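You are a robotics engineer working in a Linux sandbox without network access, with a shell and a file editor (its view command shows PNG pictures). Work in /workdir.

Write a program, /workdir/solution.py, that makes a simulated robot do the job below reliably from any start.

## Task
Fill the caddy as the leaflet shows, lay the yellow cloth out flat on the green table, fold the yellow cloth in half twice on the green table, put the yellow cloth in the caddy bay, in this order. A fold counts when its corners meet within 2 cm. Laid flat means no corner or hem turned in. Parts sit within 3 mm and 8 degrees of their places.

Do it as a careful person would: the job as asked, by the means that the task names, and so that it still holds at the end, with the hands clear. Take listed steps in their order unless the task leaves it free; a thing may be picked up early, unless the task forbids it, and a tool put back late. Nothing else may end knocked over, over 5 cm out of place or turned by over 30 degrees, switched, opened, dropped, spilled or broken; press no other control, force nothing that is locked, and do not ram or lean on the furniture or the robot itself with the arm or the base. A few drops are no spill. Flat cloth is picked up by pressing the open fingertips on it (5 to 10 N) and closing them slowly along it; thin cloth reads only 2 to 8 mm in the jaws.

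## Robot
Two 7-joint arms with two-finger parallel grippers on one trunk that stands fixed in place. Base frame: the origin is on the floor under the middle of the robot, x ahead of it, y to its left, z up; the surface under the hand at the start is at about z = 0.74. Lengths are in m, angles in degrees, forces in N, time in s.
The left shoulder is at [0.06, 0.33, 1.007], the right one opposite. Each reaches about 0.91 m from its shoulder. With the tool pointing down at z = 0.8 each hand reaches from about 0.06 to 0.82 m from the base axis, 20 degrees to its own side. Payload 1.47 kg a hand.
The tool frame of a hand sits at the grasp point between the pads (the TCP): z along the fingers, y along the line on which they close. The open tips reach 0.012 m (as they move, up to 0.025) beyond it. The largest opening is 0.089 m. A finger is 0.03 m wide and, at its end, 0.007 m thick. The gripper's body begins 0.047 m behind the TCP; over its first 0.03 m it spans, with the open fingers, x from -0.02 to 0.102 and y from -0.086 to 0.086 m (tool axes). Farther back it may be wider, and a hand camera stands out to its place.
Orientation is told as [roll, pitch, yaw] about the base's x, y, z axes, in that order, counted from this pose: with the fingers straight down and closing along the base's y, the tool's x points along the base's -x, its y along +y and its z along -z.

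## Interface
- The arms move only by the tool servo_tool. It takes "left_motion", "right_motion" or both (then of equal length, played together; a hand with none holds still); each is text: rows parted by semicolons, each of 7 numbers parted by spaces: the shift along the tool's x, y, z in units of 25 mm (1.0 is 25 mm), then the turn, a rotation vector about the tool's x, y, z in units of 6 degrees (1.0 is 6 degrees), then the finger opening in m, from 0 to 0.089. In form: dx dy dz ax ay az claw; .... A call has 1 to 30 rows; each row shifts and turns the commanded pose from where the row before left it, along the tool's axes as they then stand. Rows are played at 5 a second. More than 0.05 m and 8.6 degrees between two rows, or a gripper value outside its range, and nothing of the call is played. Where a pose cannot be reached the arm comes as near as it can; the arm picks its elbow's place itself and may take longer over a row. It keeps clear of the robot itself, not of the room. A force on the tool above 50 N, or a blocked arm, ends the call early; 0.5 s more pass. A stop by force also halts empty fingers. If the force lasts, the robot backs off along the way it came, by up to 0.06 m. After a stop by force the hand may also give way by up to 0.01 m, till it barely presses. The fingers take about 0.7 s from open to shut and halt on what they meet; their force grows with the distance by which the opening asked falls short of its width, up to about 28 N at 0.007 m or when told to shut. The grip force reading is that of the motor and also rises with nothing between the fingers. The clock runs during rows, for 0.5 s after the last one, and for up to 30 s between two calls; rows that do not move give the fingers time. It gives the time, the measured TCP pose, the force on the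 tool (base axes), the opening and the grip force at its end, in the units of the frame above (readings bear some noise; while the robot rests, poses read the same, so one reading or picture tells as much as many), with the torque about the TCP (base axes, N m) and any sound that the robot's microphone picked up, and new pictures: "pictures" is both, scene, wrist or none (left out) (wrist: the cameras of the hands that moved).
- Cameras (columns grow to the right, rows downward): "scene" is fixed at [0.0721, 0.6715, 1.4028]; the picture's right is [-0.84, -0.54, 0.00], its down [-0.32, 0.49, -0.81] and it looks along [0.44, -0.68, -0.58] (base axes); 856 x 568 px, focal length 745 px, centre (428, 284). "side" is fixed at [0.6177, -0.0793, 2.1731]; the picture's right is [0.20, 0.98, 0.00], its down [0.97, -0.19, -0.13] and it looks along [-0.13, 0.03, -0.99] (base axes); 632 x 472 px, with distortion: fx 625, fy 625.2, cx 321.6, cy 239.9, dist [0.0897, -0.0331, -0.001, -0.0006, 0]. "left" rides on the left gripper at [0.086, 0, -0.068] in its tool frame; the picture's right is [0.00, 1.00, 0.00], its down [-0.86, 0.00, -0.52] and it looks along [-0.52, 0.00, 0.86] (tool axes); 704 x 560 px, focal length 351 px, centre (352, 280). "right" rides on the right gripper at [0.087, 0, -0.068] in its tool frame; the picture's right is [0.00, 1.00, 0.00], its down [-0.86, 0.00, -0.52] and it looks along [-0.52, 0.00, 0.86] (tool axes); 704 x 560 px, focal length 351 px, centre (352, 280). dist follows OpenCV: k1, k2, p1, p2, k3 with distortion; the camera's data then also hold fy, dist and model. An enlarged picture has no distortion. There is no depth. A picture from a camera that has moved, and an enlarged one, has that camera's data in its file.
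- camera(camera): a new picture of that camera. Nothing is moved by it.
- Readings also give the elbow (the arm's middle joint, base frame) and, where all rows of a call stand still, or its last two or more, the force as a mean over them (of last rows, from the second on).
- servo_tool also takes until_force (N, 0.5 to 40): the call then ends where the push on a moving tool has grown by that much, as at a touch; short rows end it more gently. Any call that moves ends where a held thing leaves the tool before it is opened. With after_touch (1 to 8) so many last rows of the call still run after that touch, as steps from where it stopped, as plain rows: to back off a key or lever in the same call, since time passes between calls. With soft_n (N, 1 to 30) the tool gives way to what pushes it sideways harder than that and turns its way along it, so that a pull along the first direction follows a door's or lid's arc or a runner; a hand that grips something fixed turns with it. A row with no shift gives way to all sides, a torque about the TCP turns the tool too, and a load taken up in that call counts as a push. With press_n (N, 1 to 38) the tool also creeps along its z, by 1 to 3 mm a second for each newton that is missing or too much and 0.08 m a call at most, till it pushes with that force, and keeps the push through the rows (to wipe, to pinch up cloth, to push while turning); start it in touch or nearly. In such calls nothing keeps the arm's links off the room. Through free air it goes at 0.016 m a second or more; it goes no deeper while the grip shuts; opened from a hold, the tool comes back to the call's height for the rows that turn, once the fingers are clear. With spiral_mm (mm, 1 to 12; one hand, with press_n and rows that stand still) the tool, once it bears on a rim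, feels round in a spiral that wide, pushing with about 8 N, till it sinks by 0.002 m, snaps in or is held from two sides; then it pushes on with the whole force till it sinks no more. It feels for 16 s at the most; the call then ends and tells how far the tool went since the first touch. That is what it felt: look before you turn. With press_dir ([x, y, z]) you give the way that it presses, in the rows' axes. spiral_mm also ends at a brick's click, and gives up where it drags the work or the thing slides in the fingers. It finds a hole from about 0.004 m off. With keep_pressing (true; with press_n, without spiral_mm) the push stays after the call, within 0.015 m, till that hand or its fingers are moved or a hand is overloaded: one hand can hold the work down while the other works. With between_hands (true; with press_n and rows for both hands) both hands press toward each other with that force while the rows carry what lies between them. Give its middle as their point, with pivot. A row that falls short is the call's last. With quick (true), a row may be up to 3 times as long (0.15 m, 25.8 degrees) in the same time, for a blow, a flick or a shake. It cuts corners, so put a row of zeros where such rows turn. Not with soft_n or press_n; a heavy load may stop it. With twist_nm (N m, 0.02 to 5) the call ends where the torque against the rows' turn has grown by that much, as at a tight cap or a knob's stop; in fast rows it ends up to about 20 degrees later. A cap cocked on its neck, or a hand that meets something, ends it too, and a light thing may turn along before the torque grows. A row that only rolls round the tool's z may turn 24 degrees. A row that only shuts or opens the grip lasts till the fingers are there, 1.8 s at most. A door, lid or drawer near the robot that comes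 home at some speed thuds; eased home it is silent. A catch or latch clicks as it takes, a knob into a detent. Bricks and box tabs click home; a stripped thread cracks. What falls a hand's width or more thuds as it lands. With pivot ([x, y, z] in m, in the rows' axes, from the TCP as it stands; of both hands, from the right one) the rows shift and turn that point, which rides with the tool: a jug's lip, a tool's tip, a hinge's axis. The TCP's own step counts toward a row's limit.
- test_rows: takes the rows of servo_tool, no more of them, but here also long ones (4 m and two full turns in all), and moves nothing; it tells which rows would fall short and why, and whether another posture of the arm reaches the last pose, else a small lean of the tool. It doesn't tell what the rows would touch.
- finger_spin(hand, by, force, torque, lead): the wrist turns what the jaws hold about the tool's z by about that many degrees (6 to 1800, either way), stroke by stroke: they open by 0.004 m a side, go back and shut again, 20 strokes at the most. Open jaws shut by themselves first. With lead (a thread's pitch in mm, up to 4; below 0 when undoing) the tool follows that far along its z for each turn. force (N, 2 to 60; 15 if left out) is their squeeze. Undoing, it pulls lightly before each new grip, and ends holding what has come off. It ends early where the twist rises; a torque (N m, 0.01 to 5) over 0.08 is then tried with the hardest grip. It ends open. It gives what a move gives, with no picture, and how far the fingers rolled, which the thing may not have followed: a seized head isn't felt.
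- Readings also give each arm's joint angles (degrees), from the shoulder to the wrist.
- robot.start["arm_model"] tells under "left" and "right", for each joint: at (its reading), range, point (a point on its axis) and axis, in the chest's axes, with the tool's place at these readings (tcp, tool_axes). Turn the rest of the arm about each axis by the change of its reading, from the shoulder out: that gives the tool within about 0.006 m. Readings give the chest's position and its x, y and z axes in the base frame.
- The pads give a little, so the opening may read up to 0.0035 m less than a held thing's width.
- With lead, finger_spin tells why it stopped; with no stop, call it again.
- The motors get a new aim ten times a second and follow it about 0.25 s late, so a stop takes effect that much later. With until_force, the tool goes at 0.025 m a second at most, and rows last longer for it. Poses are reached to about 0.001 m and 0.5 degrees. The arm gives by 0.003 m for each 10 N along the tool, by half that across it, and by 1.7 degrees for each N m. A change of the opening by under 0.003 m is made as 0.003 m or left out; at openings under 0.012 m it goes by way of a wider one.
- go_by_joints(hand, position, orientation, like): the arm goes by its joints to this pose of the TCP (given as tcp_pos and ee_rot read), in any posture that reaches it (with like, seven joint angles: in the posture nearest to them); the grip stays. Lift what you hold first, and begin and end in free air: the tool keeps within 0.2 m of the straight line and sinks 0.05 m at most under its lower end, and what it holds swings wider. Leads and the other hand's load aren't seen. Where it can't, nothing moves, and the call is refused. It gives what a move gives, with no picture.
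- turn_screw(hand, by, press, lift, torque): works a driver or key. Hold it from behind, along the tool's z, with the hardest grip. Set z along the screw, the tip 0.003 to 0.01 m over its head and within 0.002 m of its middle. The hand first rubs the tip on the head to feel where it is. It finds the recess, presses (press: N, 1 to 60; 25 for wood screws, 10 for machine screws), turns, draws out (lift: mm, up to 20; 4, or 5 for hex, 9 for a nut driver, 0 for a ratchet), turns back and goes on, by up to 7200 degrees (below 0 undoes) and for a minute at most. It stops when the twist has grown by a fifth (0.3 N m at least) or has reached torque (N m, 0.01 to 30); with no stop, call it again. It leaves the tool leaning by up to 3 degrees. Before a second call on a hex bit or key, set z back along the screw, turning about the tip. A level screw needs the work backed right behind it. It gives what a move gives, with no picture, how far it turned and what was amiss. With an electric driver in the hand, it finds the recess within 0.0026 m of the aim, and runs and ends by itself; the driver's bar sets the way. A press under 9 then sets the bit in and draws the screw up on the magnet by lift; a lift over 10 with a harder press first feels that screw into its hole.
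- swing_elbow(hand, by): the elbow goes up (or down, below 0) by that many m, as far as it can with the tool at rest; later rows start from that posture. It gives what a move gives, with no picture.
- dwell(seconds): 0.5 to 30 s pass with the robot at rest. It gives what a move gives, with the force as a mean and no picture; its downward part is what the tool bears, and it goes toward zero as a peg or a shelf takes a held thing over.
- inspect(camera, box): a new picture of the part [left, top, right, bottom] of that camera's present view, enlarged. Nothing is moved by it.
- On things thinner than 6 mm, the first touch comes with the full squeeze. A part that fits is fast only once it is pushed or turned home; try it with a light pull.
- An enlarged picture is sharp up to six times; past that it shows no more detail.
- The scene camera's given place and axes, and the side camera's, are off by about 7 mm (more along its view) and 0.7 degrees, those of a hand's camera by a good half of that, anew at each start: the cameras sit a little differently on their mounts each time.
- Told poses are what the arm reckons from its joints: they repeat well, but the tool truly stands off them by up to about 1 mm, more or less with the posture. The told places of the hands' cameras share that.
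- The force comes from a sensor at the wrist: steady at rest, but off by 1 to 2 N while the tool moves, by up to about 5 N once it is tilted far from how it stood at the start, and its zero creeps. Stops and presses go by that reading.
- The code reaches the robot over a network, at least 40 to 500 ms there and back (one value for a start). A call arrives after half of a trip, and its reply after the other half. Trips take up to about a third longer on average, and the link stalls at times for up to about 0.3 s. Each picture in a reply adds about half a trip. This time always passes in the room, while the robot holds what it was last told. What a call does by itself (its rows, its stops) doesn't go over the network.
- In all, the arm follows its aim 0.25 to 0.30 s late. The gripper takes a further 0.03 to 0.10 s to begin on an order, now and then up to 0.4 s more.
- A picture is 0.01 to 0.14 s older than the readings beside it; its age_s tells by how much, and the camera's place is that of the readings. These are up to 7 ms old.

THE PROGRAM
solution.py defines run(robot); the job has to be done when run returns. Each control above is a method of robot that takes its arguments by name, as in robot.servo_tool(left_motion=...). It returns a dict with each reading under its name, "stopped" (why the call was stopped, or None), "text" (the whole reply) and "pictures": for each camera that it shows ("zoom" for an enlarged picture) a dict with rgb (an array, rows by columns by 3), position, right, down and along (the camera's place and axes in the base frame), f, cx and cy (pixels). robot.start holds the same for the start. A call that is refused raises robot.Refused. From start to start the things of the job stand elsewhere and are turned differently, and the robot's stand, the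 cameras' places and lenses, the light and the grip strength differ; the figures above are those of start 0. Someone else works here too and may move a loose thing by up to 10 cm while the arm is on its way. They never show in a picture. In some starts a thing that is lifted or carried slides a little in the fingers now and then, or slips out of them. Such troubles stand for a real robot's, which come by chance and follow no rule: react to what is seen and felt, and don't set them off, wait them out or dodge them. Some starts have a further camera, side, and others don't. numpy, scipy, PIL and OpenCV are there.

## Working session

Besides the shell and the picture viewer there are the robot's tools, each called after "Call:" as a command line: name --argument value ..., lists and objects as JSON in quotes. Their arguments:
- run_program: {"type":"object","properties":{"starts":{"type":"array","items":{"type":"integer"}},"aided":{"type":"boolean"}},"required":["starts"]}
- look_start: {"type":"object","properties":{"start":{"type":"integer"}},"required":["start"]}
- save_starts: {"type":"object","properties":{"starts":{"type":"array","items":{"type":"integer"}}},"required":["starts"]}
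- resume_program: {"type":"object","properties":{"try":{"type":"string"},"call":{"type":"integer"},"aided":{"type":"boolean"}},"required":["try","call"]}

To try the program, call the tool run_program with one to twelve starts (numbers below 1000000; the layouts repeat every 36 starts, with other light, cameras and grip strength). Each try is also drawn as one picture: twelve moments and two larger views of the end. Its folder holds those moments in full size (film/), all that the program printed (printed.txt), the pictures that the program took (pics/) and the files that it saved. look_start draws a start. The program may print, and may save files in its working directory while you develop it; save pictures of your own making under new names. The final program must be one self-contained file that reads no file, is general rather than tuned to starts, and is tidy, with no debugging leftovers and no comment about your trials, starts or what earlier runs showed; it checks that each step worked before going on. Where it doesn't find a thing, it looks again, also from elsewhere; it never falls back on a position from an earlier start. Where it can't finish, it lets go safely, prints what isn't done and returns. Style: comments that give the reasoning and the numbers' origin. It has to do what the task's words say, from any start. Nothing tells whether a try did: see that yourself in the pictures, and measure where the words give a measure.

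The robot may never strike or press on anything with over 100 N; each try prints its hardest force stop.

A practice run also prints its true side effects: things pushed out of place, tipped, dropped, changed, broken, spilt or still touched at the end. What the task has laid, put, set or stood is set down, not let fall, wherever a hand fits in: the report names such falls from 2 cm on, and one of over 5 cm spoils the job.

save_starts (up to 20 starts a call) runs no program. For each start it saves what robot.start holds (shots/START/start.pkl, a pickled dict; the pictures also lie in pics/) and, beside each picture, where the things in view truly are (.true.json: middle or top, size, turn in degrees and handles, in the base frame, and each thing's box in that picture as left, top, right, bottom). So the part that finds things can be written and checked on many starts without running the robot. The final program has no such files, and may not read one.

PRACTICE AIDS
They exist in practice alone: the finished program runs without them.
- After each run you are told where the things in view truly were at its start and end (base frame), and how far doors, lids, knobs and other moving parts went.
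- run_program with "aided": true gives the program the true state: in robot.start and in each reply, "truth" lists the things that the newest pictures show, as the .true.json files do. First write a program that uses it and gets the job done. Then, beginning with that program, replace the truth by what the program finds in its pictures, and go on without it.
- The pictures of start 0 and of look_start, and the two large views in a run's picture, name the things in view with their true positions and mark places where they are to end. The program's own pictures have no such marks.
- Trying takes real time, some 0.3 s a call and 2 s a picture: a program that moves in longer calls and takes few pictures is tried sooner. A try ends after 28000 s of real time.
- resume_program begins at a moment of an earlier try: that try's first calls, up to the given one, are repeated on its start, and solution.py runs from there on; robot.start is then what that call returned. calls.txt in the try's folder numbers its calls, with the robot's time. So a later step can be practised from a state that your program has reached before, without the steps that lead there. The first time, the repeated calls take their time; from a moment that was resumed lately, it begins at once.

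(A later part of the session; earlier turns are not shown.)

```bash
cd /workdir; cat src/50_bench.py src/70_cloth.py src/20_see.py src/dbg.py; cat exp4.py exp3.py; cat tools/build.sh
```

```text
# ---------------------------------------------------------------- what stands where, and ways round it

CAMERA = np.array([0.086, 0.0, -0.068])     # a hand camera's place in the tool frame


def tip_reach(opening):
    """The fingers swing on links: the tips lie 0.012 m beyond the TCP when wide open."""
    return TIP - 0.013 * (max(opening - 0.012, 0) / 0.077) ** 2


def hand_points(opening):
    """Points on the hand's outside, in the tool frame, measured in enlarged pictures of it."""
    fingers = [(x, side * (opening / 2 + out), tip_reach(opening) - back) for side in (-1, 1) for x in (-0.015, 0, 0.015)
               for out, back in ((0, 0), (0.007, 0), (0.014, 0.008), (0.014, 0.025), (0.017, 0.044), (0.033, 0.054), (0.047, 0.068))]
    body = [(x, y, z) for x, z in ((-0.02, -0.045), (0.03, -0.045), (-0.033, -0.1), (0.036, -0.1))
            for y in np.linspace(-0.052, 0.052, 7)]
    fittings = [(x, y, z) for y in (-0.02, 0, 0.02) for x, z in
                ((-0.058, -0.08), (-0.04, -0.08), (0.055, -0.085), (0.072, -0.06), (0.09, -0.047), (0.11, -0.06), (0.11, -0.09))]
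    return np.vstack([fingers, body, fittings] + [lifted(rim((0.06,), 8)[0], z) for z in (-0.17, -0.26)])


class Bench:
    """What has been seen on the table, and the moves that keep clear of it."""

    def __init__(self, rig):
        self.rig = rig
        self.caddy = self.leaflet = self.front = self.right_end = None
        self.spots = {}         # parts that stand on the table
        self.trust = {}         # how well each was seen there
        self.mirages = []       # places at which a close look did not show the part after all
        self.stowed = set()     # parts that sit in the caddy

    def seat(self, name):
        return Spot(self.caddy.hole(name), self.caddy.angle, self.caddy.top - PARTS[name].depth)

    def gaps(self, points, without=None):
        """How far each point is from the things that stand on the table and from the wall
        (a little less than that near their edges)."""
        def solid(spot, half, top):
            d = np.abs(turned(points[:, :2] - spot.xy, -spot.angle))
            return np.maximum(np.hypot(*d.T) - half[0] if len(half) == 1 else (d - half).max(1), points[:, 2] - top)

        spots = {**self.spots, **{name: self.seat(name) for name in self.stowed}}
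        gaps = [solid(s, PARTS[n].half, s.z + PARTS[n].height) for n, s in spots.items() if n != without]
        # The caddy's top is known to a millimetre, so the fingertips may come nearer to it.
        gaps.append(np.maximum(solid(self.caddy, CADDY_HALF, self.caddy.top - 0.008), self.caddy.in_bay(points)))
        if self.leaflet:
            back, side = turned(points[:, :2] - self.leaflet.xy, -self.leaflet.angle).T
            up = points[:, 2] - TABLE
            gaps.append(np.max([up * SHEET_UP[0] - back * SHEET_UP[2], np.abs(side) - SHEET_HALF, -back,
                                up - SHEET_LENGTH * SHEET_UP[2], back - SHEET_DEPTH], 0) - 0.005)
        if self.right_end:
            gaps.append(points[:, 1] - (self.right_end - 0.085))    # the wall stands 0.09 m past the table's end
        return np.min(gaps, 0)

    def clearance(self, points, without=None):
        """The least gap of a hand's points, also from the arms' own feet (0.075 m in radius) and
        from the plate that these stand on, which is level with the table."""
        feet = min(np.hypot(*(points[:, :2] - shoulder[:2]).T).min() for shoulder in SHOULDER.values()) - 0.075
        plate = (np.abs(points) - (0.17, 0.49, TABLE)).max(1).min()
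        return min(self.gaps(points, without).min(), feet, plate)

    def arm_clearance(self, hand, joints):
        """The housings stand up to 0.11 m round the elbow, 0.09 m round the forearm and 0.06 m round the wrist."""
        elbow, wrist = self.rig.arms[hand].forward(joints)[2][3:5]
        return (self.gaps(np.array([elbow, (elbow + wrist) / 2, wrist])) - (0.11, 0.09, 0.06)).min()

    def posture(self, hand, pose):
        """Joint angles for this pose at which the arm's links are free, or None."""
        joints = self.rig.arms[hand].solve(pose)
        return joints if joints is not None and self.arm_clearance(hand, joints) > 0.005 else None

    def way(self, hand, goal, points, without=None):
        """Poses with their joint angles: up, across at the lowest level that clears everything
        (if need be by way of the free space near the shoulder), to above the goal."""
        arm, start = self.rig.arms[hand], self.rig.commanded(hand)
        # A way that starts nearer to something than the margin need only not get nearer still.
        best = (min(0.004, self.clearance(start.world(points[points[:, 2] < -0.04]), without) - 0.001), None)

        def raised(pose, level):
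            """The pose with its lowest point up at the level, or as near to it as the arm reaches."""
            for lift in np.arange(max(0, level - pose.world(points)[:, 2].min()), -0.01, -0.01):
                higher = pose.at(pose.p[2] + max(lift, 0))
                joints = self.posture(hand, higher)
                if joints is not None:
                    return higher, joints
            return pose, self.rig.joints(hand) if pose is start else None

        def room(a, b):
            along = a + np.linspace(0, 1, 3 + int(np.abs(b - a).max() / 4))[1:, None] * (b - a)
            swept = np.vstack([tcp + points @ tool.T for tcp, tool, _, _ in map(arm.forward, along)])
            return min(self.clearance(swept, without), swept[:, 2].min() - TABLE, self.arm_clearance(hand, (a + b) / 2) + 0.01)

        # A part whose place is not sure might stand anywhere.
        lowest = max([0.05] + [PARTS[n].height + 0.02 for n in set(PARTS) - self.stowed if self.trust.get(n, 0) < SURE])
        middle = start.mix(goal, 0.5)
        hub = SHOULDER[hand][:2] + 0.42 * towards(azimuth(hand, middle.p))
        for stops in ([], [Pose(hub, TABLE, middle.yaw)], [Pose(hub, TABLE, p.yaw, p.lean) for p in (start, goal)]):
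            for level in np.arange(TABLE + lowest, TABLE + 0.3, 0.02):
                corners = [raised(pose, level) for pose in (start, *stops, goal)]
                if all(joints is not None for _, joints in corners):
                    gap = min(room(a[1], b[1]) for a, b in zip(corners, corners[1:]))
                    if gap >= 0.015:
                        return corners
                    best = max(best, (gap, corners), key=lambda b: b[0])
        return best[1]

    def travel(self, hand, goal, opening=None, load=None, without=None):
        """Takes the hand, with the points of its load, to the goal."""
        rig = self.rig
        # The fingers narrow on the way up, and widen only on the way down.
        narrower = opening is not None and opening < rig.width(hand) - 0.003
        points = hand_points(opening if narrower else rig.width(hand))
        corners = self.way(hand, goal, points if load is None else np.vstack([points, load]), without)
        if corners is None:
            raise Trouble("there is no free way")
        if narrower or corners[0][0].p[2] > rig.commanded(hand).p[2] + 0.002:
            rig.check(rig.go({hand: corners[0][0]}, grip=opening if narrower else None))
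        for pose, joints in corners[1:]:
            rig.check(rig.swing(hand, pose, joints))
        if corners[-1][0].p[2] > goal.p[2] + 0.001 or (opening is not None and opening != rig.asked[hand]):
            rig.check(rig.go({hand: goal}, grip=opening, settle=1))
        if not rig.is_at(hand, goal, 0.006):
            raise Trouble("the hand fell short")

    def viewpoint(self, hand, target, distance, yaw, pixel):
        """The least leaning pose, near this yaw, that shows the target at about this pixel
        (the fingers hide the rows past 330), or None."""
        cos, sin = towards(31.2)        # the camera looks in by this angle; its focal length is 351 px
        aside, down = (pixel[0] - 352) / 351, (pixel[1] - 280) / 351
        spot = CAMERA + distance * unit([-sin - down * cos, aside, cos - down * sin])
        for turn in (0, 25, -25, 50, -50, 90, -90):
            for angle in range(0, 51, 5):
                pose = Pose((0, 0), 0, yaw + turn, angle * towards(azimuth(hand, target)))
                pose = pose.shifted(target - pose.world(spot))
                if (stretch_of(hand, pose) < ARM - 0.02 and self.clearance(pose.world(hand_points(WIDE))) > 0.02
                        and self.posture(hand, pose) is not None):
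                    return pose
        return None

    def look_at(self, hand, target, distance, yaw, pixel=(352, 170), opening=WIDE):
        pose = self.viewpoint(hand, np.asarray(target, float), distance, yaw, pixel)
        if pose is None:
            raise Trouble("there is no place to look from")
        self.travel(hand, pose, opening)
        return self.rig.look(hand)


# ---------------------------------------------------------------- seeing the cloth

SIDE = 0.295        # the flat cloth is a square of this side


def cross(a, b):
    return a[..., 0] * b[..., 1] - a[..., 1] * b[..., 0]


def left_of(direction):
    return np.array([-direction[1], direction[0]])


def line_through(points):
    """The middle of the points, their direction from first to last, and how far they stray."""
    middle = points.mean(0)
    direction = np.linalg.svd(points - middle, full_matrices=False)[2][0]
    direction = direction * np.sign(direction @ (points[-1] - points[0]))
    return middle, direction, np.abs(cross(direction, points - middle)).max()


def meeting(a, b):
    return a[0] + a[1] * cross(b[0] - a[0], b[1]) / (cross(a[1], b[1]) or 1e-9)


class Vertex:
    """A bend of the outline. A true corner that lies flat is sharp and square and has straight
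    legs; 'clean' tells from 0 to 1 how much this one looks so."""

    def __init__(self, outline, index):
        self.index, self.xy = index, outline.points[index]
        before, after = (line_through(outline.stretch(index + a, index + b)) for a, b in ((-45, -7), (7, 45)))
        self.angle = 180 - wrap(heading(after[1]) - heading(before[1]))
        self.inward = unit(left_of(before[1]) + left_of(after[1]))
        self.legs = [(-before[1], left_of(before[1])), (after[1], left_of(after[1]))]   # along each, and inward from it
        tip = meeting(before, after)
        blunt = np.linalg.norm(outline.points - tip, axis=1).min()
        self.clean = np.exp(-((self.angle - 90) / 16) ** 2 - (blunt / 0.007) ** 2 - (max(before[2], after[2]) / 0.003) ** 2)
        if self.clean > 0.4:
            self.xy = tip


class Outline:
    """The cloth as seen from above: points 1 mm apart that run round it anticlockwise."""

    def __init__(self, view, bench, z=TABLE + 0.002):
        corner = np.array([bench.front - 0.1, bench.caddy.xy[1] - 0.3])
        plan = view.from_above(cv2.GaussianBlur(view.masks["cloth"].astype(np.float32), (0, 0), 0.8), corner, (0.8, 1.1), z)
        mask = cv2.morphologyEx((plan > 0.5).astype(np.uint8), cv2.MORPH_OPEN, np.ones((3, 3)))
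        contour = max(cv2.findContours(mask, cv2.RETR_EXTERNAL, cv2.CHAIN_APPROX_NONE)[0], key=cv2.contourArea, default=None)
        self.area = 0 if contour is None else cv2.contourArea(contour) * 1e-6
        # Even in a tight crumple it covers 0.015 square metres.
        if self.area < 0.003:
            raise Trouble("the cloth was not seen")
        points = gaussian_filter1d(corner + 0.001 * contour[:, 0, ::-1], 1.0, axis=0, mode="wrap")
        points = points[::int(np.sign(cross(points, np.roll(points, -1, 0)).sum()))]
        way = np.concatenate([[0], np.cumsum(np.linalg.norm(np.diff(points, axis=0), axis=1))])
        self.points = np.column_stack([np.interp(np.arange(0, way[-1], 0.001), way, p) for p in points.T])
        self.middle = (self.points.min(0) + self.points.max(0)) / 2
        # The open fingers hide the picture's lower corners, and the gripper's body its foot.
        column, row = view.pixel(lifted(self.points, z)).T
        aside = np.abs(column - 352)
        self.whole = bool(np.all((aside < 348) & (row > 4) & (row < np.where(aside > 115, 335, 480))))
        ring = np.float32(self.points)[:, None]
        bends = sorted(np.linalg.norm(self.points - p, axis=1).argmin() for p in cv2.approxPolyDP(ring, 0.005, True)[:, 0])
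        self.vertices = [v for v in (Vertex(self, i) for i in bends) if v.angle < 155]
        self.view, self.z = view, z

    def stretch(self, first, last):
        """The points from one index on to another."""
        return self.points[(first + np.arange((last - first) % len(self.points) + 1)) % len(self.points)]

    def depth(self, xy):
        """How far inside the outline a place lies."""
        return cv2.pointPolygonTest(np.float32(self.points)[:, None], (float(xy[0]), float(xy[1])), True)

    def quad(self):
        """The corners at which its four sides would meet, and how far the outline strays from those sides."""
        box = cv2.boxPoints(cv2.minAreaRect(np.float32(self.points)))
        ends = sorted(np.linalg.norm(self.points - p, axis=1).argmin() for p in box)
        sides = [self.stretch(a, b) for a, b in zip(ends, np.roll(ends, -1))]
        if min(map(len, sides)) < 40:
            return box, np.inf
        lines = [line_through(side[15:-15]) for side in sides]
        corners = np.array([meeting(lines[i - 1], lines[i]) for i in range(4)])
        blunt = [np.linalg.norm(self.points - corner, axis=1).min() for corner in corners]
        return corners, max(blunt + [line[2] for line in lines])

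    def is_flat(self):
        """A corner or hem that is turned in takes at least 15 mm, as the cloth bends no tighter."""
        corners, stray = self.quad()
        sides = np.linalg.norm(corners - np.roll(corners, 1, 0), axis=1)
        return self.whole and stray < 0.011 and sides.min() > SIDE - 0.015 and self.area > 0.95 * SIDE ** 2

    def agrees_with(self, view, near):
        """Whether another picture shows the rim near this place where it was, within 8 mm."""
        inward = np.roll(self.points, -4, 0) - np.roll(self.points, 4, 0)
        inward = left_of(inward.T).T
        close = np.linalg.norm(self.points - near, axis=1) < 0.1
        seen = [view.pixel(lifted(self.points + side * inward, self.z))[close] for side in (1, -1)]
        free = np.maximum(seen[0][:, 1], seen[1][:, 1]) < 310
        inside, outside = (sample(view.masks["cloth"], pixels[free]) for pixels in seen)
        known = np.isfinite(inside + outside)
        return known.sum() < 15 or np.mean((inside - outside)[known]) > 0.4


def look_at_cloth(bench, near=None, distance=0.48, z=TABLE + 0.002, hand="left"):
    """The cloth's outline, from high enough above it that all of it shows."""
    outline = None
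    home = np.array([bench.front + 0.18, bench.caddy.xy[1] + 0.35])
    target = home if near is None else near
    for distance, elsewhere in ((distance, (0, 0)), (0.52, (0.2, 0)), (0.56, (0, 0.25)), (0.56, (0, -0.3)), (0.5, (0, 0))):
        try:
            outline = Outline(bench.look_at(hand, lifted(target, TABLE), distance, mid_yaw(hand, SHOULDER[hand] + (1, 0, 0)), (352, 185)), bench, z)
            if outline.whole:
                break
            target = outline.middle
        except Trouble:
            target = home + elsewhere
    if outline is None:
        raise Trouble("the cloth was not found")
    return outline


# ---------------------------------------------------------------- colours

# Measured on the things' tops in white-balanced pictures. A highlight makes a colour paler but
# keeps its hue, which stayed within 3 degrees (5 on the lace pack) in every light.
# For each: the hue, the hues allowed to each side, and the least and the most saturation.
COLOURS = {
    "red jar": (2, 8, 0.2, 1), "brown jar": (20, 6, 0.12, 0.7), "suede pack": (30, 6, 0.45, 1),
    "dauber": (37, 7, 0.2, 0.6), "table": (115, 45, 0.06, 0.25), "cleaner bottle": (166, 14, 0.27, 1),
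    "spray can": (222, 14, 0.25, 1), "lace pack": (265, 22, 0.15, 1), "cloth": (52, 15, 0.42, 1),
}
TABLE_TINT = np.array([1.0, 1.06, 0.85]) / 2.91     # the green table's share of red, green and blue
WHITE = np.float32([1.08, 1.0, 0.92])               # paper and highlights, once the table has that tint


def balanced(rgb, blur=0.8):
    """The picture with its colour cast taken out and the table's brightness set to 340
    (summed over red, green and blue); the green table serves as the grey card."""
    image = cv2.GaussianBlur(rgb.astype(np.float32), (0, 0), blur)
    flat = image[::4, ::4].reshape(-1, 3)
    flat = flat[flat[:, 1] > 45]
    share = flat / flat.sum(1, keepdims=True)
    tint, level = TABLE_TINT, 340.0
    for radius in (0.06, 0.04, 0.02):
        near = (np.linalg.norm(share - tint, axis=1) < radius) & (share[:, 1] > share[:, [0, 2]].mean(1) + 0.02)
        if near.sum() > 100:
            tint, level = np.median(share[near], 0), np.median(flat[near].sum(1))
    return image * (TABLE_TINT / tint * 340.0 / level).astype(np.float32)


def colour_masks(image):
    """For each known colour, the pixels that have it."""
    red, green, blue = np.moveaxis(image / WHITE, -1, 0)
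    x, y = 2 * red - green - blue, 3 ** 0.5 * (green - blue)
    hue, light = np.degrees(np.arctan2(y, x)), (red + green + blue) / 340
    saturation = np.hypot(x, y) / 2 / (np.maximum(red, np.maximum(green, blue)) + 5)
    masks = {name: (np.abs(wrap(hue - h)) < span) & (saturation > least) & (saturation < most)
             for name, (h, span, least, most) in COLOURS.items()}
    # The black lid mirrors the lamp (then it is grey) or the table (then it is a dark green).
    grey = (~masks["table"] | (saturation < 0.08) | (light < 0.45)) & (saturation < 0.2)
    masks.update({"black jar": grey & (light < 0.85), "paper": grey & (light > 0.6)})
    return masks


def sample(mask, pixels):
    """The mask at these pixels; NaN outside the picture."""
    column, row = np.moveaxis(np.rint(pixels).astype(int), -1, 0)
    inside = (row >= 0) & (row < mask.shape[0]) & (column >= 0) & (column < mask.shape[1])
    return np.where(inside, mask[row * inside, column * inside], np.nan)

# ---- debugging layer
import os, json
LOG=open('log.txt','w')
def log(*a):
    LOG.write(' '.join(('%.4f'%x if isinstance(x,float) else np.array2string(x,precision=4,suppress_small=True,max_line_width=200) if isinstance(x,np.ndarray) else str(x)) for x in a)+'\n'); LOG.flush()
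class Spy:
    def __init__(s,robot): s.r=robot; s.start=robot.start; s.Refused=robot.Refused; s.n=0; s.truth={}; s.clock=0; s.limit=1e9; s.take(robot.start)
    def take(s,r):
        for t in r.get('truth',[]): s.truth[t['name']]=t
        s.clock=r.get('clock',s.clock)
    def __getattr__(s,name):
        f=getattr(s.r,name)
        def g(**k):
            if s.clock>s.limit: raise TimeoutError()
            r=f(**k); s.n+=1; s.take(r)
            hs=[h for h in('left','right') if h+'_motion' in k or k.get('hand')==h]
            o=' '.join('%s=%s'%(a,b) for a,b in k.items() if not a.endswith('_motion'))
            if name!='test_rows':
                log('  #%d %.1f %s %s'%(s.n,s.clock,name[:6],o),*['%s n%d p%s r%s F%s w%.4f g%.0f j7=%.0f e%s'%(h[0],k.get(h+'_motion','').count(';')+1,r[h+'_tcp_pos'],r[h+'_ee_rot'],r[h+'_contact_force'],r[h+'_grip_width'],r[h+'_grasp_force'],r[h+'_joint angles'][6],np.round(r[h+'_elbow'],2)) for h in hs if h+'_tcp_pos' in r],*(['STOP',r['stopped']] if r.get('stopped') else []),
                    *[l for l in r['text'].split('\n') if ('short' in l or 'sound' in l or 'heard' in l) and name=='servo_tool'])
            return r
        return g
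SPY=None
def cloth_truth():
    c=SPY.truth.get('yellow cloth') if SPY else None
    return (np.array(c['own_corners']),c['lies_open']) if c else (None,None)
NS=[0]
def save(name,img):
    NS[0]+=1; cv2.imwrite('d%02d_%s.jpg'%(NS[0],name),np.ascontiguousarray(img[...,::-1]))
TN={'black jar':'black cream jar','brown jar':'brown cream jar','red jar':'red cream jar','dauber':'round dauber','cleaner bottle':'small cleaner bottle','spray can':'proofing spray can','suede pack':'suede rubber pack','lace pack':'lace pack'}
def err(name,p):
    t=SPY.truth.get(TN[name])
    if not t: return '%.4f,%.4f'%tuple(p.xy)
    return '(%.1f,%.1f%s)'%(*(1000*(p.xy-t['centre'][:2])),',%.1f'%wrap(p.angle+90-t['yaw'],180) if PARTS[name].box else '')
def inhand(name,grasp,bench):
    t=SPY.truth.get(TN[name])
    if not t: return ''
    ps=bench.rig.pose('right'); s=Spot(t['centre'],0,t['centre'][2]-PARTS[name].height/2)
    return 'off%s tilt%s yaw%s'%(np.round(1000*(ps.p-grasp.pose(s,ps.yaw).p),1),t.get('tilt'),t['yaw'])
def show(o,name,pinches=(),marks=()):
    c=SPY.truth['wooden caddy']['centre'][:2]+np.array([-0.25,0.06]) if name[:3]!='bay' else SPY.truth['wooden caddy']['centre'][:2]+np.array([-0.25,-0.3])
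    im=np.clip(o.view.from_above(o.view.image,c,(0.48,0.62),o.z)*1.3,0,255).astype(np.uint8); px=lambda q:tuple(int(v) for v in((np.array(q[:2])-c)*1000)[::-1])
    for v in o.vertices: cv2.circle(im,px(v.xy),3,(0,0,255),-1); cv2.putText(im,'%.0f'%(v.clean*10),px(v.xy-0.02*v.inward),0,0.7,(0,0,255),2)
    tc,op=cloth_truth()
    if tc is not None:
        for q in tc: cv2.circle(im,px(q),7,(255,0,0),2)
        cv2.putText(im,'%.2f A%.4f'%(op,o.area),(5,470),0,0.9,(255,255,255),2)
    for m,col in zip(pinches,((255,0,255),(0,255,255))):
        u=m.across; v=left_of(u)
        for sg in(-1,1): cv2.line(im,px(m.xy+sg*u*m.opening/2-v*0.015),px(m.xy+sg*u*m.opening/2+v*0.015),col,3)
    save(name,im)
def cloth_bench(robot):
    """bench for cloth-only experiments"""
    rig=Rig(robot); bench=Bench(rig)
    for n in PARTS: t=SPY.truth[TN[n]]; bench.spots[n]=Spot(t['centre'],t['yaw']-90); bench.trust[n]=1
    views=search_caddy(bench)[1:]; bench.leaflet=find_leaflet(views,bench.caddy)
    C=np.array(SPY.truth['wooden caddy']['centre'][:2]); bench.front=C[0]-0.210; bench.right_end=C[1]-0.505
    park(bench,'right'); views=calibrate(bench,'left'); bench.leaflet=find_leaflet(views,bench.caddy) or bench.leaflet
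    bench.stowed=set(PARTS); bench.spots={}
    return bench
def gaps(o,tag):
    TAG[0]=tag
    import pickle; NS[0]+=1; v=o.view
    pickle.dump(dict(rgb=v.rgb,origin=v.origin,axes=v.axes,lens=v.lens,points=o.points,z=o.z,quad=o.quad()[0],truth=cloth_truth()[0],tag=tag),open('t%02d_%s.pkl'%(NS[0],tag),'wb'))
    q,st=o.quad(); c=cloth_truth()[0]; iu=np.triu_indices(4,1)
    d=np.linalg.norm(c[:,None]-c,axis=2)[iu]; d2=np.linalg.norm(c[:,None,:2]-c[:,:2],axis=2)[iu]; k=np.argsort(d); k=k[:2] if tag=='F1' else k[-1:]
    log('STATE',tag,o.area,st,o.whole,np.linalg.norm(q-np.roll(q,1,0),axis=1),'3d',d[k],'2d',d2[k],c.round(3).tolist()); print(tag,'/'.join('%.0f'%(1000*x) for x in d[k]),'(%.0f)'%(1000*d2[k].max()),end=' ')
def runno(): return int(os.path.basename(os.getcwd()).split('_')[0]) if os.path.basename(os.getcwd())[:3].isdigit() else -1
def snap(bench,tag,at,half=110):
    """zoomed scene picture round a place + truth"""
    r=bench.rig.robot
    if not hasattr(snap,'v'): snap.v=View(r.camera(camera='scene')['pictures']['scene'])
    u,v=snap.v.pixel(np.array(at)); H,W=snap.v.rgb.shape[:2]; u=np.clip(u,half*1.29,W-half*1.29); v=np.clip(v,half,H-half)
    p=r.inspect(camera='scene',box=[int(u-half*1.29),int(v-half),int(u+half*1.29),int(v+half)])['pictures']
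    save(tag,np.clip(list(p.values())[0]['rgb']*1.4,0,255).astype(np.uint8))
def observer(bench,cam,target):
    """right hand so that its camera stands at cam and looks at target"""
    d=unit(np.array(target)-cam); az=heading(d); off=np.degrees(np.arccos(-d[2]))
    p=Pose((0,0),0,az if az<0 else az-360,(off-31.2)*towards(az)); p=p.shifted(np.array(cam)-p.world(CAMERA))
    return p
def watch(bench,tag,hand='right'):
    v=bench.rig.look(hand); save(tag,v.rgb[::-1,::-1] if v.axes[2,1]>0 else v.rgb); log('  C',tag,G(cloth_truth()[0]),cloth_truth()[0].round(3).tolist(),'w',bench.rig.width('left'))
def G(c): iu=np.triu_indices(4,1); return '%.0f(%.0f)'%(1000*np.linalg.norm(c[:,None]-c,axis=2)[iu].max(),1000*np.linalg.norm(c[:,None,:2]-c[:,:2],axis=2)[iu].max())
TAG=['']
def keep(view,k):
    import pickle; NS[0]+=1
    pickle.dump(dict(rgb=view.rgb,origin=view.origin,axes=view.axes,lens=view.lens,xy=k.xy,back=k.back,aside=k.aside,truth=cloth_truth()[0],tag=TAG[0],hand=k.hand),open('k%02d_%s.pkl'%(NS[0],TAG[0]),'wb'))
ZOOM=False
def zoom(rig,tag,hand='left'):
    rig=getattr(rig,'rig',rig); p=rig.robot.inspect(camera=hand,box=[212,215,492,430])['pictures']; save(tag+'_'+hand[0],list(p.values())[0]['rgb']); log('  C',tag,cloth_truth()[0].round(3).tolist(),'w',rig.width(hand))
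def state(o,tag=''):
    log('STATE',o.area,cloth_truth()[1],o.whole,o.quad()[1],o.is_flat(),tag,cloth_truth()[0].round(3).tolist()); print(tag+'%.0f'%(100*cloth_truth()[1]),end=' ')

ROUNDS=16
def need(ok,why):
    if not ok: raise Trouble(why)
def run(robot):
    global SPY
    SPY=robot=Spy(robot); SPY.limit=900; folded_at=None
    try:
        bench=cloth_bench(robot)
        for attempt in range(8):
            try:
                o=lay_flat(bench,lambda o:can_fold(bench,o),folded_at); folded_at=None
                near=first_fold(bench,o)
                o=look_at_fold(bench,near,SIDE); need(o.neat,'untidy1'); folded_at=list(corners_from(o,towards(180))[:2])
                iron(bench,corners_from(o,towards(180)),(0,1))
                o=look_at_fold(bench,near,SIDE); folded_at=None
                near=second_fold(bench,o)
                o=look_at_fold(bench,near,SIDE/2); need(o.neat,'untidy2'); k=OpenCorner(bench,o,(1,1)); k.look(); k.is_full()
                o=look_at_fold(bench,near,SIDE/2)
                near=into_bay(bench,o)
                o=look_at_fold(bench,near,SIDE/2); log('   NEAT',o.neat); k=OpenCorner(bench,o,(1,-1)); folded_at=[k.xy]; k.look(); k.is_full()
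                o=look_at_fold(bench,near,SIDE/2)
                if SPY.clock>640: break
            except Trouble as t: print('TROUBLE',t,end=' '); log('TROUBLE',str(t)); put_down(bench)
            print('|',end=' ')
    except TimeoutError: print('time')

def run(robot):
    global SPY,VAR
    SPY=robot=Spy(robot); rig=Rig(robot); VAR=layout(); bench=Bench(rig)
    try:
        get_bearings(bench); caddy=bench.caddy
        park(bench,'right'); calibrate(bench,'left'); bench.caddy=caddy; park(bench,'left')
        fill_caddy(bench)
        find_caddy_again(bench,'right')
    except Trouble as t: print('TROUBLE',t)
#!/bin/bash
cd /workdir; cat src/[1-8]*.py src/dbg.py src/layouts.py $1 > solution.py; python3 -c "import ast;ast.parse(open('solution.py').read())"
```

```bash
cd /workdir; cat src/60_fill.py
```

```text
# ---------------------------------------------------------------- getting to know the table

def empty_holes(bench):
    return [name for name in HOLES if name not in bench.stowed]


def block_middle(bench):
    return lifted(bench.caddy.world(((NEAR_ROW + FAR_ROW) / 2 - 0.01, 0)), CADDY_TOP)


def search_caddy(bench):
    """Finds the caddy roughly: in what the cameras show now, else from above with the right hand."""
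    rig = bench.rig
    for y in (None, -0.15, -0.4, 0.05):
        if y is not None:
            rig.go({"right": [rig.pose("right").at(1.08), Pose((0.36, y), 1.1, azimuth("right", (0.36, y)) - 60)]})
        views = [View(rig.robot.camera(camera="scene")["pictures"]["scene"]), rig.look("left"), rig.look("right")]
        # True matches score 0.6 to 0.97 and false ones up to 0.65.
        score, caddy = max((find_caddy(view) for view in views), key=lambda match: match[0])
        if score > 0.72:
            bench.caddy = caddy
            return views
    raise Trouble("the caddy was not found")


def spot_caddy(bench, view):
    """The caddy as one picture shows it, near its known place or elsewhere, and the fit's support."""
    guesses = [bench.caddy, find_caddy(view)[1]] + ([find_caddy(view, False)[1]] if bench.stowed else [])
    fits = [fit_caddy([view], guess, empty_holes(bench), (0.009, 0.006, 0.003, 0.0015)) for guess in guesses]
    return max(fits, key=lambda fit: fit[2])[::2]


def calibrate(bench, hand):
    """The hand cameras sit some millimetres off, and the holes leave one millimetre of play.
    Views of the caddy from two places far apart and from other sides and heights tell the
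    camera's error and the caddy's place apart."""
    rig = bench.rig
    side = np.sign(rig.pose(hand).yaw - mid_yaw(hand, rig.pose(hand).p)) or 1
    for _ in range(3):
        middle, views = mid_yaw(hand, block_middle(bench)), []
        for turn, distance, column in ((130, 0.32, 200), (130, 0.32, 500), (40, 0.2, 352), (-50, 0.26, 352)):
            try:
                views.append(bench.look_at(hand, block_middle(bench), distance, middle + side * turn, (column, 180)))
            except Trouble:
                continue
        if len(views) >= 3:
            apparent = [spot_caddy(bench, view)[0] for view in views]
            caddy, mount, support = fit_caddy(views, apparent[-1], HOLES, (0.003, 0.004, 0.0015), mount=rig.mount[hand], apparent=apparent)
            log('CAL',hand,caddy.xy,caddy.angle,caddy.top,mount,support)
            # A good view brings about 135 agreeing points.
            if support > 100 * len(views):
                bench.caddy, rig.mount[hand] = caddy, mount
                return views
        side = -side
    raise Trouble("the caddy's edges were not seen well")


def note_parts(bench, view, wanted=None):
    """Takes the places of the parts that this picture shows better than they are known, or
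    surely; gives how well it shows each."""
    def allowed(xy):
        leaflet = turned(xy - bench.leaflet.xy, -bench.leaflet.angle) if bench.leaflet else (-1, 0)
        return (np.any(np.abs(bench.caddy.local(xy)) > CADDY_HALF) and bench.front < xy[0] < bench.front + 0.68
                and bench.right_end < xy[1] < bench.caddy.xy[1] + 0.3 and (leaflet[0] < 0 or abs(leaflet[1]) > SHEET_HALF)
                and not any(n == name and np.linalg.norm(xy - place) < 0.02 for n, place in bench.mirages))

    shares = {}
    for name in set(PARTS) - bench.stowed:
        known = bench.spots.get(name)
        found = sightings(view, name, allowed) + ([refit(view, name, known)] if known else [])
        shares[name], spot = max(found, key=lambda f: f[0], default=(0, None))
        log('   see',name,'%.2f'%shares[name],spot and err(name,spot)) if name==wanted else 0
        if shares[name] > LIKELY:
            # What is printed on the leaflet or lies on the floor shifts from one view to the next.
            trust = shares[name] + 0.2 * bool(known and np.linalg.norm(spot.xy - known.xy) < 0.006)
            if trust > min(bench.trust.get(name, 0), SURE):
                if known and np.linalg.norm(spot.xy-known.xy)>0.008: log('   MOVED',name,spot.xy-known.xy,err(name,spot),trust)
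                bench.spots[name], bench.trust[name] = spot, trust
    return shares


def survey_parts(bench, names):
    """Looks over the table right of the caddy, from one place after another, till these parts are seen."""
    middle = (bench.right_end + bench.caddy.xy[1] - CADDY_HALF[1]) / 2
    for ahead, aside, distance in ((0.3, 0, 0.38), (0.14, 0, 0.34), (0.42, -0.05, 0.3), (0.3, 0.12, 0.3), (0.15, -0.1, 0.3),
                                   (0.25, 0.3, 0.36), (0.15, 0.5, 0.36)):
        if all(bench.trust.get(name, 0) > (SURE if aside < 0.2 else LIKELY) for name in names):
            break
        target = (bench.front + ahead, middle + aside, TABLE)
        yaw = np.clip(bench.rig.pose("right").yaw, *(mid_yaw("right", target) + np.array([-150, 150])))
        try:
            note_parts(bench, bench.look_at("right", target, distance, yaw))
        except Trouble:
            continue


def park(bench, hand):
    """Takes a hand out of the other's way, to its own side of the caddy."""
    side = 1 if hand == "left" else -1
    xy = (0.42, side * max(0.3, side * bench.caddy.xy[1] + (0.42 if hand == "left" else 0.36)))
    pose = Pose(xy, 1.06, mid_yaw(hand, xy) - side * 90)
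    if not bench.rig.is_at(hand, pose, 0.01):
        bench.travel(hand, pose)


def get_bearings(bench):
    """Finds the caddy, the leaflet and the table's edges, and sets both hand cameras right."""
    rig = bench.rig
    views = search_caddy(bench)[1:]
    bench.leaflet = find_leaflet(views, bench.caddy)
    park(bench, "left")
    views = calibrate(bench, "right")
    bench.leaflet = find_leaflet(views, bench.caddy) or bench.leaflet
    for ahead in (-0.1, 0.0, -0.16):
        view = bench.look_at("right", lifted(bench.caddy.world((ahead, -0.3)), TABLE), 0.36, rig.pose("right").yaw)
        edges = table_edges(view, bench.caddy)
        if edges:
            bench.front, bench.right_end = edges
            log('EDGES',np.array(edges)-bench.caddy.xy,bench.leaflet and (bench.leaflet.xy,bench.leaflet.angle))
            note_parts(bench, view)
            return
    raise Trouble("the table's edges were not seen")


def track_caddy(bench, view):
    """Follows small shifts of the caddy, as when a part rubs on a rim; False if this picture
    does not show it near its place."""
    caddy, _, support = fit_caddy([view], bench.caddy, empty_holes(bench), (0.005, 0.002), doubt=0.002)
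    log('   CADDY',1000*(caddy.xy-SPY.truth['wooden caddy']['centre'][:2]),'held',1000*(bench.caddy.xy-SPY.truth['wooden caddy']['centre'][:2]),'%.1f %.1f'%(caddy.angle,SPY.truth['wooden caddy']['yaw']+90),support)
    if support > 5:
        bench.caddy = caddy
    return support > 5


def find_caddy_again(bench, hand):
    """Looks at the caddy from high above, for it may have been moved."""
    for turn in (0, 70, -70):
        target = lifted(bench.caddy.xy, CADDY_TOP)
        view = bench.look_at(hand, target, 0.36, np.clip(bench.rig.pose(hand).yaw + turn, *(mid_yaw(hand, target) + np.array([-150, 150]))))
        caddy, support = spot_caddy(bench, view)
        log('AGAIN',support,caddy.xy-SPY.truth['wooden caddy']['centre'][:2])
        if support > 8:
            bench.caddy = caddy
            return
    raise Trouble("the caddy was not found again")


# ---------------------------------------------------------------- filling the caddy

class Grasp:
    """How a part is held: across which of its widths, the bite, the slant of the tool about the
    line of the jaws (it lengthens the reach and keeps the pads upright), and the yaws at which
    it is taken and put in."""

    def __init__(self, part, across, bite, slant):
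        self.part, self.across, self.bite, self.slant = part, across, bite, slant
        self.width = part.widths[across]
        self.opening = self.width + 0.012
        self.take_yaw = self.put_yaw = None

    def pose(self, spot, yaw):
        pose = Pose((0, 0), 0, yaw, -self.slant * towards(yaw))
        # The part's axis passes 12 mm behind the tips; the pad's lowest corner makes the bite.
        cos, sin = towards(abs(self.slant))
        height = spot.z + self.part.height - self.bite + 0.012 * cos + 0.015 * sin
        return pose.shifted(lifted(spot.xy, height) - pose.world((0, 0, tip_reach(self.width) - 0.012)))

    def holds(self, rig):
        return rig.asked["right"] == 0 and abs(rig.width("right") - self.width) < 0.005

    def load(self):
        """Points on the part's lower half, in the tool frame."""
        spot = Spot((0, 0), 90 * (1 - self.across))
        pose = self.pose(spot, 0)
        return (spot.world(np.vstack([lifted(rim(self.part.half, 12)[0], z) for z in (0, self.part.height / 2)])) - pose.p) @ pose.axes


def plan_grasp(bench, name, shunned):
    """The grasp with the most room, both on the table and in the caddy, or None."""
    part, best = PARTS[name], (-np.inf, None)

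    def best_yaw(grasp, spot, near, avoid, enough, lift):
        scored, points = [], hand_points(grasp.opening)
        for yaw in yaw_choices("right", spot.xy, spot.angle + 90 * (1 - grasp.across), 180 if part.box else 10):
            pose = grasp.pose(spot, yaw)
            if stretch_of("right", pose.shifted((0, 0, lift))) < ARM - 0.01:
                gap = min(bench.clearance(pose.world(points), name), enough)
                limit = max(0, abs(yaw - mid_yaw("right", spot.xy)) - 150)
                failed = sum(abs(yaw - y) < 25 for y in avoid)
                # In metres of room: 100 degrees of turning cost 1 mm, as do 5 near the joint's end.
                scored.append((gap - 1e-5 * abs(yaw - near) - 2e-4 * limit - 0.01 * (gap < 0.002) - 0.004 * failed, yaw, pose))
        for score, yaw, pose in sorted(scored, key=lambda s: -s[0]):
            low, high = (bench.posture("right", p) for p in (pose, pose.shifted((0, 0, lift))))
            # The wrist must not pass through its straight position on the way down.
            if low is not None and high is not None and low[5] * high[5] > 60:
                return score, yaw
        return -np.inf, None

    for slant, across, (rank, bite) in product((0, 10, -10, 20, -20, 30, -30, 40, -40), range(len(part.widths)), enumerate(part.bites)):
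        cost = 1e-4 * abs(slant) + 0.001 * across + 0.002 * rank
        if 0.015 - cost > best[0]:
            grasp = Grasp(part, across, bite, slant)
            taking, grasp.take_yaw = best_yaw(grasp, bench.spots[name], bench.rig.pose("right").yaw, shunned, 0.01, 0.09)
            if grasp.take_yaw is not None:
                putting, grasp.put_yaw = best_yaw(grasp, bench.seat(name), grasp.take_yaw, shunned, 0.005, 0.06)
                if taking + putting - cost > best[0]:
                    best = (taking + putting - cost, grasp)
    return best[1]


def locate_part(bench, name, shunned):
    """Finds a part and looks at it from straight above, where an error in height does not turn
    into one in place."""
    for _ in range(5):
        if name not in bench.spots:
            survey_parts(bench, [name])
        if name not in bench.spots:
            bench.mirages.clear()
            raise Trouble("it was not found")
        thought, grasp = bench.spots[name], plan_grasp(bench, name, shunned)
        yaw = grasp.take_yaw if grasp else mid_yaw("right", thought.xy)
        view = bench.look_at("right", lifted(thought.xy, TABLE + PARTS[name].height), 0.17, yaw, (352, 110), grasp.opening if grasp else WIDE)
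        bench.trust[name] = 0
        share = note_parts(bench, view, name)[name]
        if share > LIKELY and np.linalg.norm(bench.spots[name].xy - thought.xy) > 0.015:
            continue
        if share > SURE:
            return
        bench.trust[name] = 0
        bench.mirages.append((name, bench.spots.pop(name).xy))
    raise Trouble("it was not seen well")


def grip_part(bench, name, grasp):
    rig, spot = bench.rig, bench.spots[name]
    pose = grasp.pose(spot, grasp.take_yaw)
    bench.travel("right", pose.shifted((0, 0, grasp.bite + 0.02)), grasp.opening)
    # A last look from just above it, since things may be moved while the arm is on its way.
    share, seen = refit(rig.look("right"), name, spot)
    log('   hover',name,'%.2f'%share,err(name,seen))
    if share < LIKELY or np.linalg.norm(seen.xy - spot.xy) > 0.004:
        raise Trouble("it is not where it was")
    if rig.go({"right": pose}, speed=0.025, until_force=4) or not rig.is_at("right", pose):
        raise Trouble("the fingers did not get down beside it")
    rig.fingers(["right"], [0.0])
    if not grasp.holds(rig):
        raise Trouble("the grip has the wrong width")
    # The first centimetres are taken gently, as they show whether the grip bears it.
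    rig.check(rig.go({"right": pose.shifted((0, 0, 0.03))}, speed=0.05))


def insert_part(bench, name, grasp):
    """Carries the held part to its hole and lowers it in."""
    rig, depth = bench.rig, grasp.part.depth
    angle = bench.caddy.angle
    bench.travel("right", grasp.pose(bench.seat(name), grasp.put_yaw).shifted((0, 0, depth + 0.025)), load=grasp.load(), without=name)
    view=rig.look("right"); log('   INHAND',name,inhand(name,grasp,bench),rig.width('right'))
    if not track_caddy(bench, view):
        return False
    if not grasp.holds(rig):
        raise Trouble("it slipped out of the fingers")
    seated = grasp.pose(bench.seat(name), grasp.put_yaw + bench.caddy.angle - angle)
    rig.go({"right": [seated.shifted((0, 0, depth + 0.015)), seated.shifted((0, 0, -0.002))]}, speed=0.025, until_force=4)
    # On the rim a rounded foot sinks in by up to 3 mm; in the hole, a part that has slid down in
    # the fingers stops the hand up to 7 mm early.
    on_rim = lambda: rig.pose("right").p[2] - seated.p[2] > depth - 0.008
    log('   PUT',name,'short',rig.pose("right").p[2] - seated.p[2])
    if on_rim():
        down = rig.pose("right").axes.T @ (0, 0, -1)
        rig.play({"right": [[0] * 7] * 3}, press_n=6, spiral_mm=4, press_dir=[float(v) for v in down])
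        rig.look('right'); log('   SPIRAL',name,rig.pose('right').p-seated.p,inhand(name,grasp,bench))
    if on_rim():
        rig.go({"right": rig.pose("right").shifted((0, 0, 0.025))}, speed=0.05)
        raise Trouble("it did not go into its hole")
    return True


def let_go(bench, grasp):
    rig = bench.rig
    rig.fingers(["right"], [grasp.width + 0.008] * 2)
    rig.go({"right": rig.commanded("right").shifted((0, 0, grasp.bite + 0.03))}, speed=0.12)


def set_back(bench, name, grasp):
    """Stands a held part where it was taken from or, failing that, on what is below it."""
    rig = bench.rig
    try:
        bench.travel("right", grasp.pose(bench.spots[name], grasp.take_yaw).shifted((0, 0, 0.025)), load=grasp.load(), without=name)
    except Trouble:
        pass
    rig.go({"right": rig.pose("right").at(grasp.pose(bench.spots[name], 0).p[2] - 0.002)}, speed=0.025, until_force=3)


def stow_part(bench, name):
    """Brings one part into its hole, in up to five attempts; gives what went wrong last, or None."""
    rig, shunned = bench.rig, []
    for _ in range(5):
        grasp = None
        try:
            locate_part(bench, name, shunned)
            grasp = plan_grasp(bench, name, shunned)
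            if grasp is None:
                raise Trouble("it is out of reach")
            log('PLAN',name,grasp.across,grasp.bite,grasp.slant,grasp.take_yaw,grasp.put_yaw)
            grip_part(bench, name, grasp)
            if not insert_part(bench, name, grasp):
                set_back(bench, name, grasp)
                let_go(bench, grasp)
                find_caddy_again(bench, "right")
                continue
            let_go(bench, grasp)
            bench.stowed.add(name)
            del bench.spots[name]
            share,seen=refit(rig.look('right'),name,bench.seat(name)); log('DONE',name,'%.2f'%share,1000*(seen.xy-bench.seat(name).xy),err(name,bench.seat(name)),SPY.truth[TN[name]]['foot_top_z'],SPY.truth[TN[name]]['tilt'])
            return None
        except Trouble as trouble:
            problem = trouble
            log('TROUBLE',name,str(trouble),SPY.truth.get(TN[name])); print(name,trouble)
            if grasp:
                shunned.append(grasp.take_yaw)
                if grasp.holds(rig):
                    set_back(bench, name, grasp)
                let_go(bench, grasp)
    return problem


def fill_caddy(bench):
    survey_parts(bench, PARTS)
    log('SURVEY',{n:round(float(t),2) for n,t in bench.trust.items()})
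    for step in STEPS:
        for name in step:
            stow_part(bench, name)
```

```bash
cd /workdir; grep -E "STATE|EDGES|TROUBLE|LAID|GRIP" runs/049_start20/log.txt | cut -c1-210 | head -60
```

```text
STATE 0.0157 0.2000 True 0.0300 False  [[0.669, 0.246, 0.745], [0.637, 0.163, 0.742], [0.64, 0.132, 0.741], [0.518, 0.297, 0.763]]
   EDGES []
   GRIP [('left', 0.0035, 2.2, 0.04, 0.0, 0)]
STATE 0.0294 0.3500 True 0.0420 False  [[0.49, 0.298, 0.75], [0.541, 0.275, 0.741], [0.458, 0.18, 0.741], [0.494, 0.057, 0.742]]
   EDGES [('2.25', [0.51, 0.03], [0.59, 0.3], '*'), ('2.21', [0.49, 0.02], [0.59, 0.3], ''), ('0.96', [0.43, 0.24], [0.49, 0.02], ''), ('0.49', [0.43, 0.24], [0.51, 0.03], '')]
   GRIP [('right', 0.0064, 12.0, 0.04, 0.0, 0), ('left', 0.0032, 2.7, 0.036, 0.0015, 2)]
   LAID [0.0026, 0.0048] [array([ 0.09999863, -0.0005236 ]), array([9.87592431, 7.29617398])] [np.True_, np.True_] 0.2600 0.3150
STATE 0.0581 0.6900 True 0.0091 False  [[0.573, 0.29, 0.742], [0.495, 0.355, 0.743], [0.456, 0.064, 0.745], [0.672, 0.065, 0.751]]
   EDGES [('3.97', [0.49, 0.36], [0.46, 0.07], '*'), ('2.61', [0.46, 0.07], [0.7, 0.06], ''), ('2.34', [0.7, 0.06], [0.66, 0.33], '')]
   GRIP [('right', 0.0019, 6.3, 0.036, 0.0015, 2), ('left', 0.0026, 24.8, 0.036, 0.0015, 2)]
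   LAID [0.0026, 0.0019] [array([0., 0.]), array([3.40392969, 1.89183085])] [np.True_, np.True_] 0.2050 0.3150
STATE 0.0834 0.9700 True 0.0160 False  [[0.374, 0.297, 0.741], [0.658, 0.311, 0.754], [0.677, 0.022, 0.741], [0.389, 0.024, 0.75]]
STATE 0.0839 0.9800 True 0.0175 False s [[0.343, 0.257, 0.741], [0.628, 0.274, 0.753], [0.644, -0.019, 0.741], [0.357, -0.016, 0.748]]
   EDGES [('3.82', [0.64, -0.01], [0.63, 0.27], '*'), ('3.38', [0.63, 0.27], [0.35, 0.26], ''), ('2.57', [0.35, 0.26], [0.35, 0.0], ''), ('2.32', [0.35, 0.0], [0.64, -0.01], ''), ('2.25', [0.39, -0.03], [0.64, 
   GRIP [('right', 0.0029, 6.1, 0.036, 0.0015, 9), ('left', 0.0029, 7.0, 0.036, 0.0015, 2)]
   LAID [0.0029, 0.0029] [array([ 0.20017433, -0.09965038]), array([3.59457947, 1.71031988])] [np.True_, np.True_] 0.2050 0.3150
STATE 0.0843 0.9700 True 0.0154 False  [[0.387, 0.324, 0.741], [0.668, 0.316, 0.752], [0.668, 0.025, 0.741], [0.379, 0.046, 0.75]]
STATE 0.0842 0.9700 True 0.0158 False s [[0.351, 0.284, 0.741], [0.636, 0.278, 0.746], [0.632, -0.014, 0.741], [0.345, 0.009, 0.747]]
   EDGES [('3.70', [0.63, -0.01], [0.64, 0.28], ''), ('3.43', [0.64, 0.28], [0.35, 0.28], '*'), ('2.65', [0.35, 0.28], [0.34, 0.03], ''), ('2.32', [0.34, 0.03], [0.63, -0.01], ''), ('2.21', [0.35, 0.01], [0.63,
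   GRIP [('right', 0.0026, 5.2, 0.036, 0.0015, 27), ('left', 0.0026, 25.0, 0.036, 0.0015, 2)]
   LAID [0.0026, 0.0032] [array([-0.09912359,  0.10086874]), array([3.39689773, 2.30323127])] [np.False_, np.False_] 0.2050 0.3150
STATE 0.0721 0.8500 True 0.0138 False  [[0.665, 0.036, 0.771], [0.629, 0.292, 0.743], [0.413, 0.298, 0.744], [0.437, 0.009, 0.749]]
STATE 0.0759 0.8900 True 0.0143 False s [[0.708, 0.028, 0.775], [0.673, 0.289, 0.743], [0.433, 0.297, 0.744], [0.449, 0.007, 0.749]]
STATE 0.0853 0.9900 True 0.0137 False s [[0.731, 0.008, 0.752], [0.715, 0.288, 0.756], [0.434, 0.296, 0.744], [0.451, 0.007, 0.749]]
TROUBLE smooth the cloth is out of reach
STATE 0.0851 0.9900 True 0.0136 False s [[0.731, 0.008, 0.752], [0.727, 0.292, 0.751], [0.435, 0.296, 0.744], [0.451, 0.007, 0.749]]
   EDGES [('3.93', [0.73, 0.3], [0.44, 0.3], '*'), ('3.70', [0.73, 0.01], [0.73, 0.3], ''), ('2.62', [0.44, 0.3], [0.45, 0.01], ''), ('2.55', [0.44, 0.3], [0.44, 0.03], ''), ('2.43', [0.45, 0.01], [0.73, 0.01],
   GRIP [('right', 0.0029, 4.5, 0.036, 0.0015, 27), ('left', 0.0029, 9.3, 0.036, 0.0015, 2)]
   LAID [0.0029, 0.0029] [array([-0.09999985, -0.00017453]), array([3.59734195, 1.90378012])] [np.True_, np.True_] 0.2050 0.3150
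STATE 0.0731 0.8500 True 0.0138 False  [[0.373, 0.293, 0.741], [0.665, 0.299, 0.745], [0.653, 0.034, 0.744], [0.432, 0.016, 0.75]]
STATE 0.0830 0.9700 True 0.0139 False s [[0.396, 0.288, 0.741], [0.687, 0.303, 0.745], [0.715, 0.026, 0.744], [0.429, 0.009, 0.749]]
TROUBLE smooth the cloth is out of reach
STATE 0.0837 0.9800 True 0.0126 False s [[0.399, 0.291, 0.741], [0.691, 0.311, 0.742], [0.715, 0.025, 0.744], [0.429, 0.01, 0.748]]
   EDGES [('3.97', [0.69, 0.31], [0.4, 0.29], ''), ('3.38', [0.71, 0.03], [0.69, 0.31], '*'), ('2.53', [0.4, 0.29], [0.43, 0.01], ''), ('2.41', [0.4, 0.29], [0.42, 0.03], ''), ('1.87', [0.4, 0.29], [0.46, 0.0],
   GRIP [('right', 0.0026, 5.5, 0.04, 0.0, 9), ('left', 0.0026, 5.9, 0.036, 0.0015, 2)]
   LAID [0.0019, 0.0026] [array([-0.09999985,  0.00017453]), array([9.7637296 , 6.81889702])] [np.True_, np.True_] 0.2600 0.3150
STATE 0.0842 0.9800 True 0.0136 False  [[0.372, 0.319, 0.741], [0.661, 0.352, 0.741], [0.696, 0.078, 0.741], [0.415, 0.041, 0.75]]
STATE 0.0842 0.9800 True 0.0164 False s [[0.345, 0.276, 0.741], [0.634, 0.308, 0.741], [0.667, 0.032, 0.741], [0.384, -0.002, 0.747]]
   EDGES [('3.63', [0.63, 0.31], [0.35, 0.28], ''), ('3.05', [0.66, 0.03], [0.63, 0.31], '*'), ('2.90', [0.62, 0.31], [0.35, 0.28], ''), ('2.42', [0.35, 0.28], [0.39, -0.0], ''), ('2.38', [0.35, 0.28], [0.37, 0
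   GRIP [('right', 0.0019, 3.9, 0.04, 0.0, 0), ('left', 0.0038, 2.5, 0.036, 0.0015, 2)]
TROUBLE the cloth is not in the fingers
STATE 0.0441 0.5200 True 0.0734 False  [[0.509, 0.271, 0.756], [0.492, 0.038, 0.741], [0.471, 0.223, 0.748], [0.487, 0.407, 0.75]]
   EDGES []
   GRIP [('left', 0.0026, 24.8, 0.04, 0.0, 0)]
STATE 0.0373 0.4400 True 0.0617 False  [[0.492, 0.298, 0.75], [0.57, 0.213, 0.75], [0.489, 0.089, 0.748], [0.41, 0.125, 0.741]]
   EDGES [('1.58', [0.49, 0.3], [0.4, 0.1], ''), ('0.25', [0.45, 0.27], [0.44, 0.05], '*')]
   GRIP [('right', 0.0029, 24.8, 0.04, 0.0, 0), ('left', 0.0035, 24.9, 0.04, 0.0, 0)]
   LAID [0.0038, 0.0029] [array([ 0.11086921, -3.09962873]), array([9.61049287, 7.48088751])] [np.True_, np.False_] 0.2600 0.3150
STATE 0.0486 0.5700 True 0.0241 False  [[0.636, 0.351, 0.741], [0.484, 0.284, 0.753], [0.533, 0.013, 0.751], [0.594, 0.151, 0.752]]
   EDGES [('3.48', [0.48, 0.29], [0.53, 0.01], '*'), ('3.34', [0.48, 0.29], [0.53, 0.01], ''), ('0.64', [0.64, 0.06], [0.65, 0.35], ''), ('0.45', [0.64, 0.06], [0.69, 0.28], '')]
   GRIP [('right', 0.0067, 15.2, 0.036, 0.0015, 2), ('left', 0.0029, 5.4, 0.036, 0.0015, 2)]
   LAID [0.0029, 0.0067] [array([-0.29982516, -0.10052253]), array([3.39341816, 2.10939211])] [np.True_, np.True_] 0.2050 0.3150
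STATE 0.0819 0.9500 True 0.0132 False  [[0.375, 0.289, 0.742], [0.66, 0.301, 0.746], [0.697, 0.032, 0.744], [0.412, 0.01, 0.75]]
STATE 0.0837 0.9800 True 0.0192 False s [[0.35, 0.261, 0.742], [0.636, 0.273, 0.745], [0.666, -0.004, 0.744], [0.384, -0.022, 0.741]]
```

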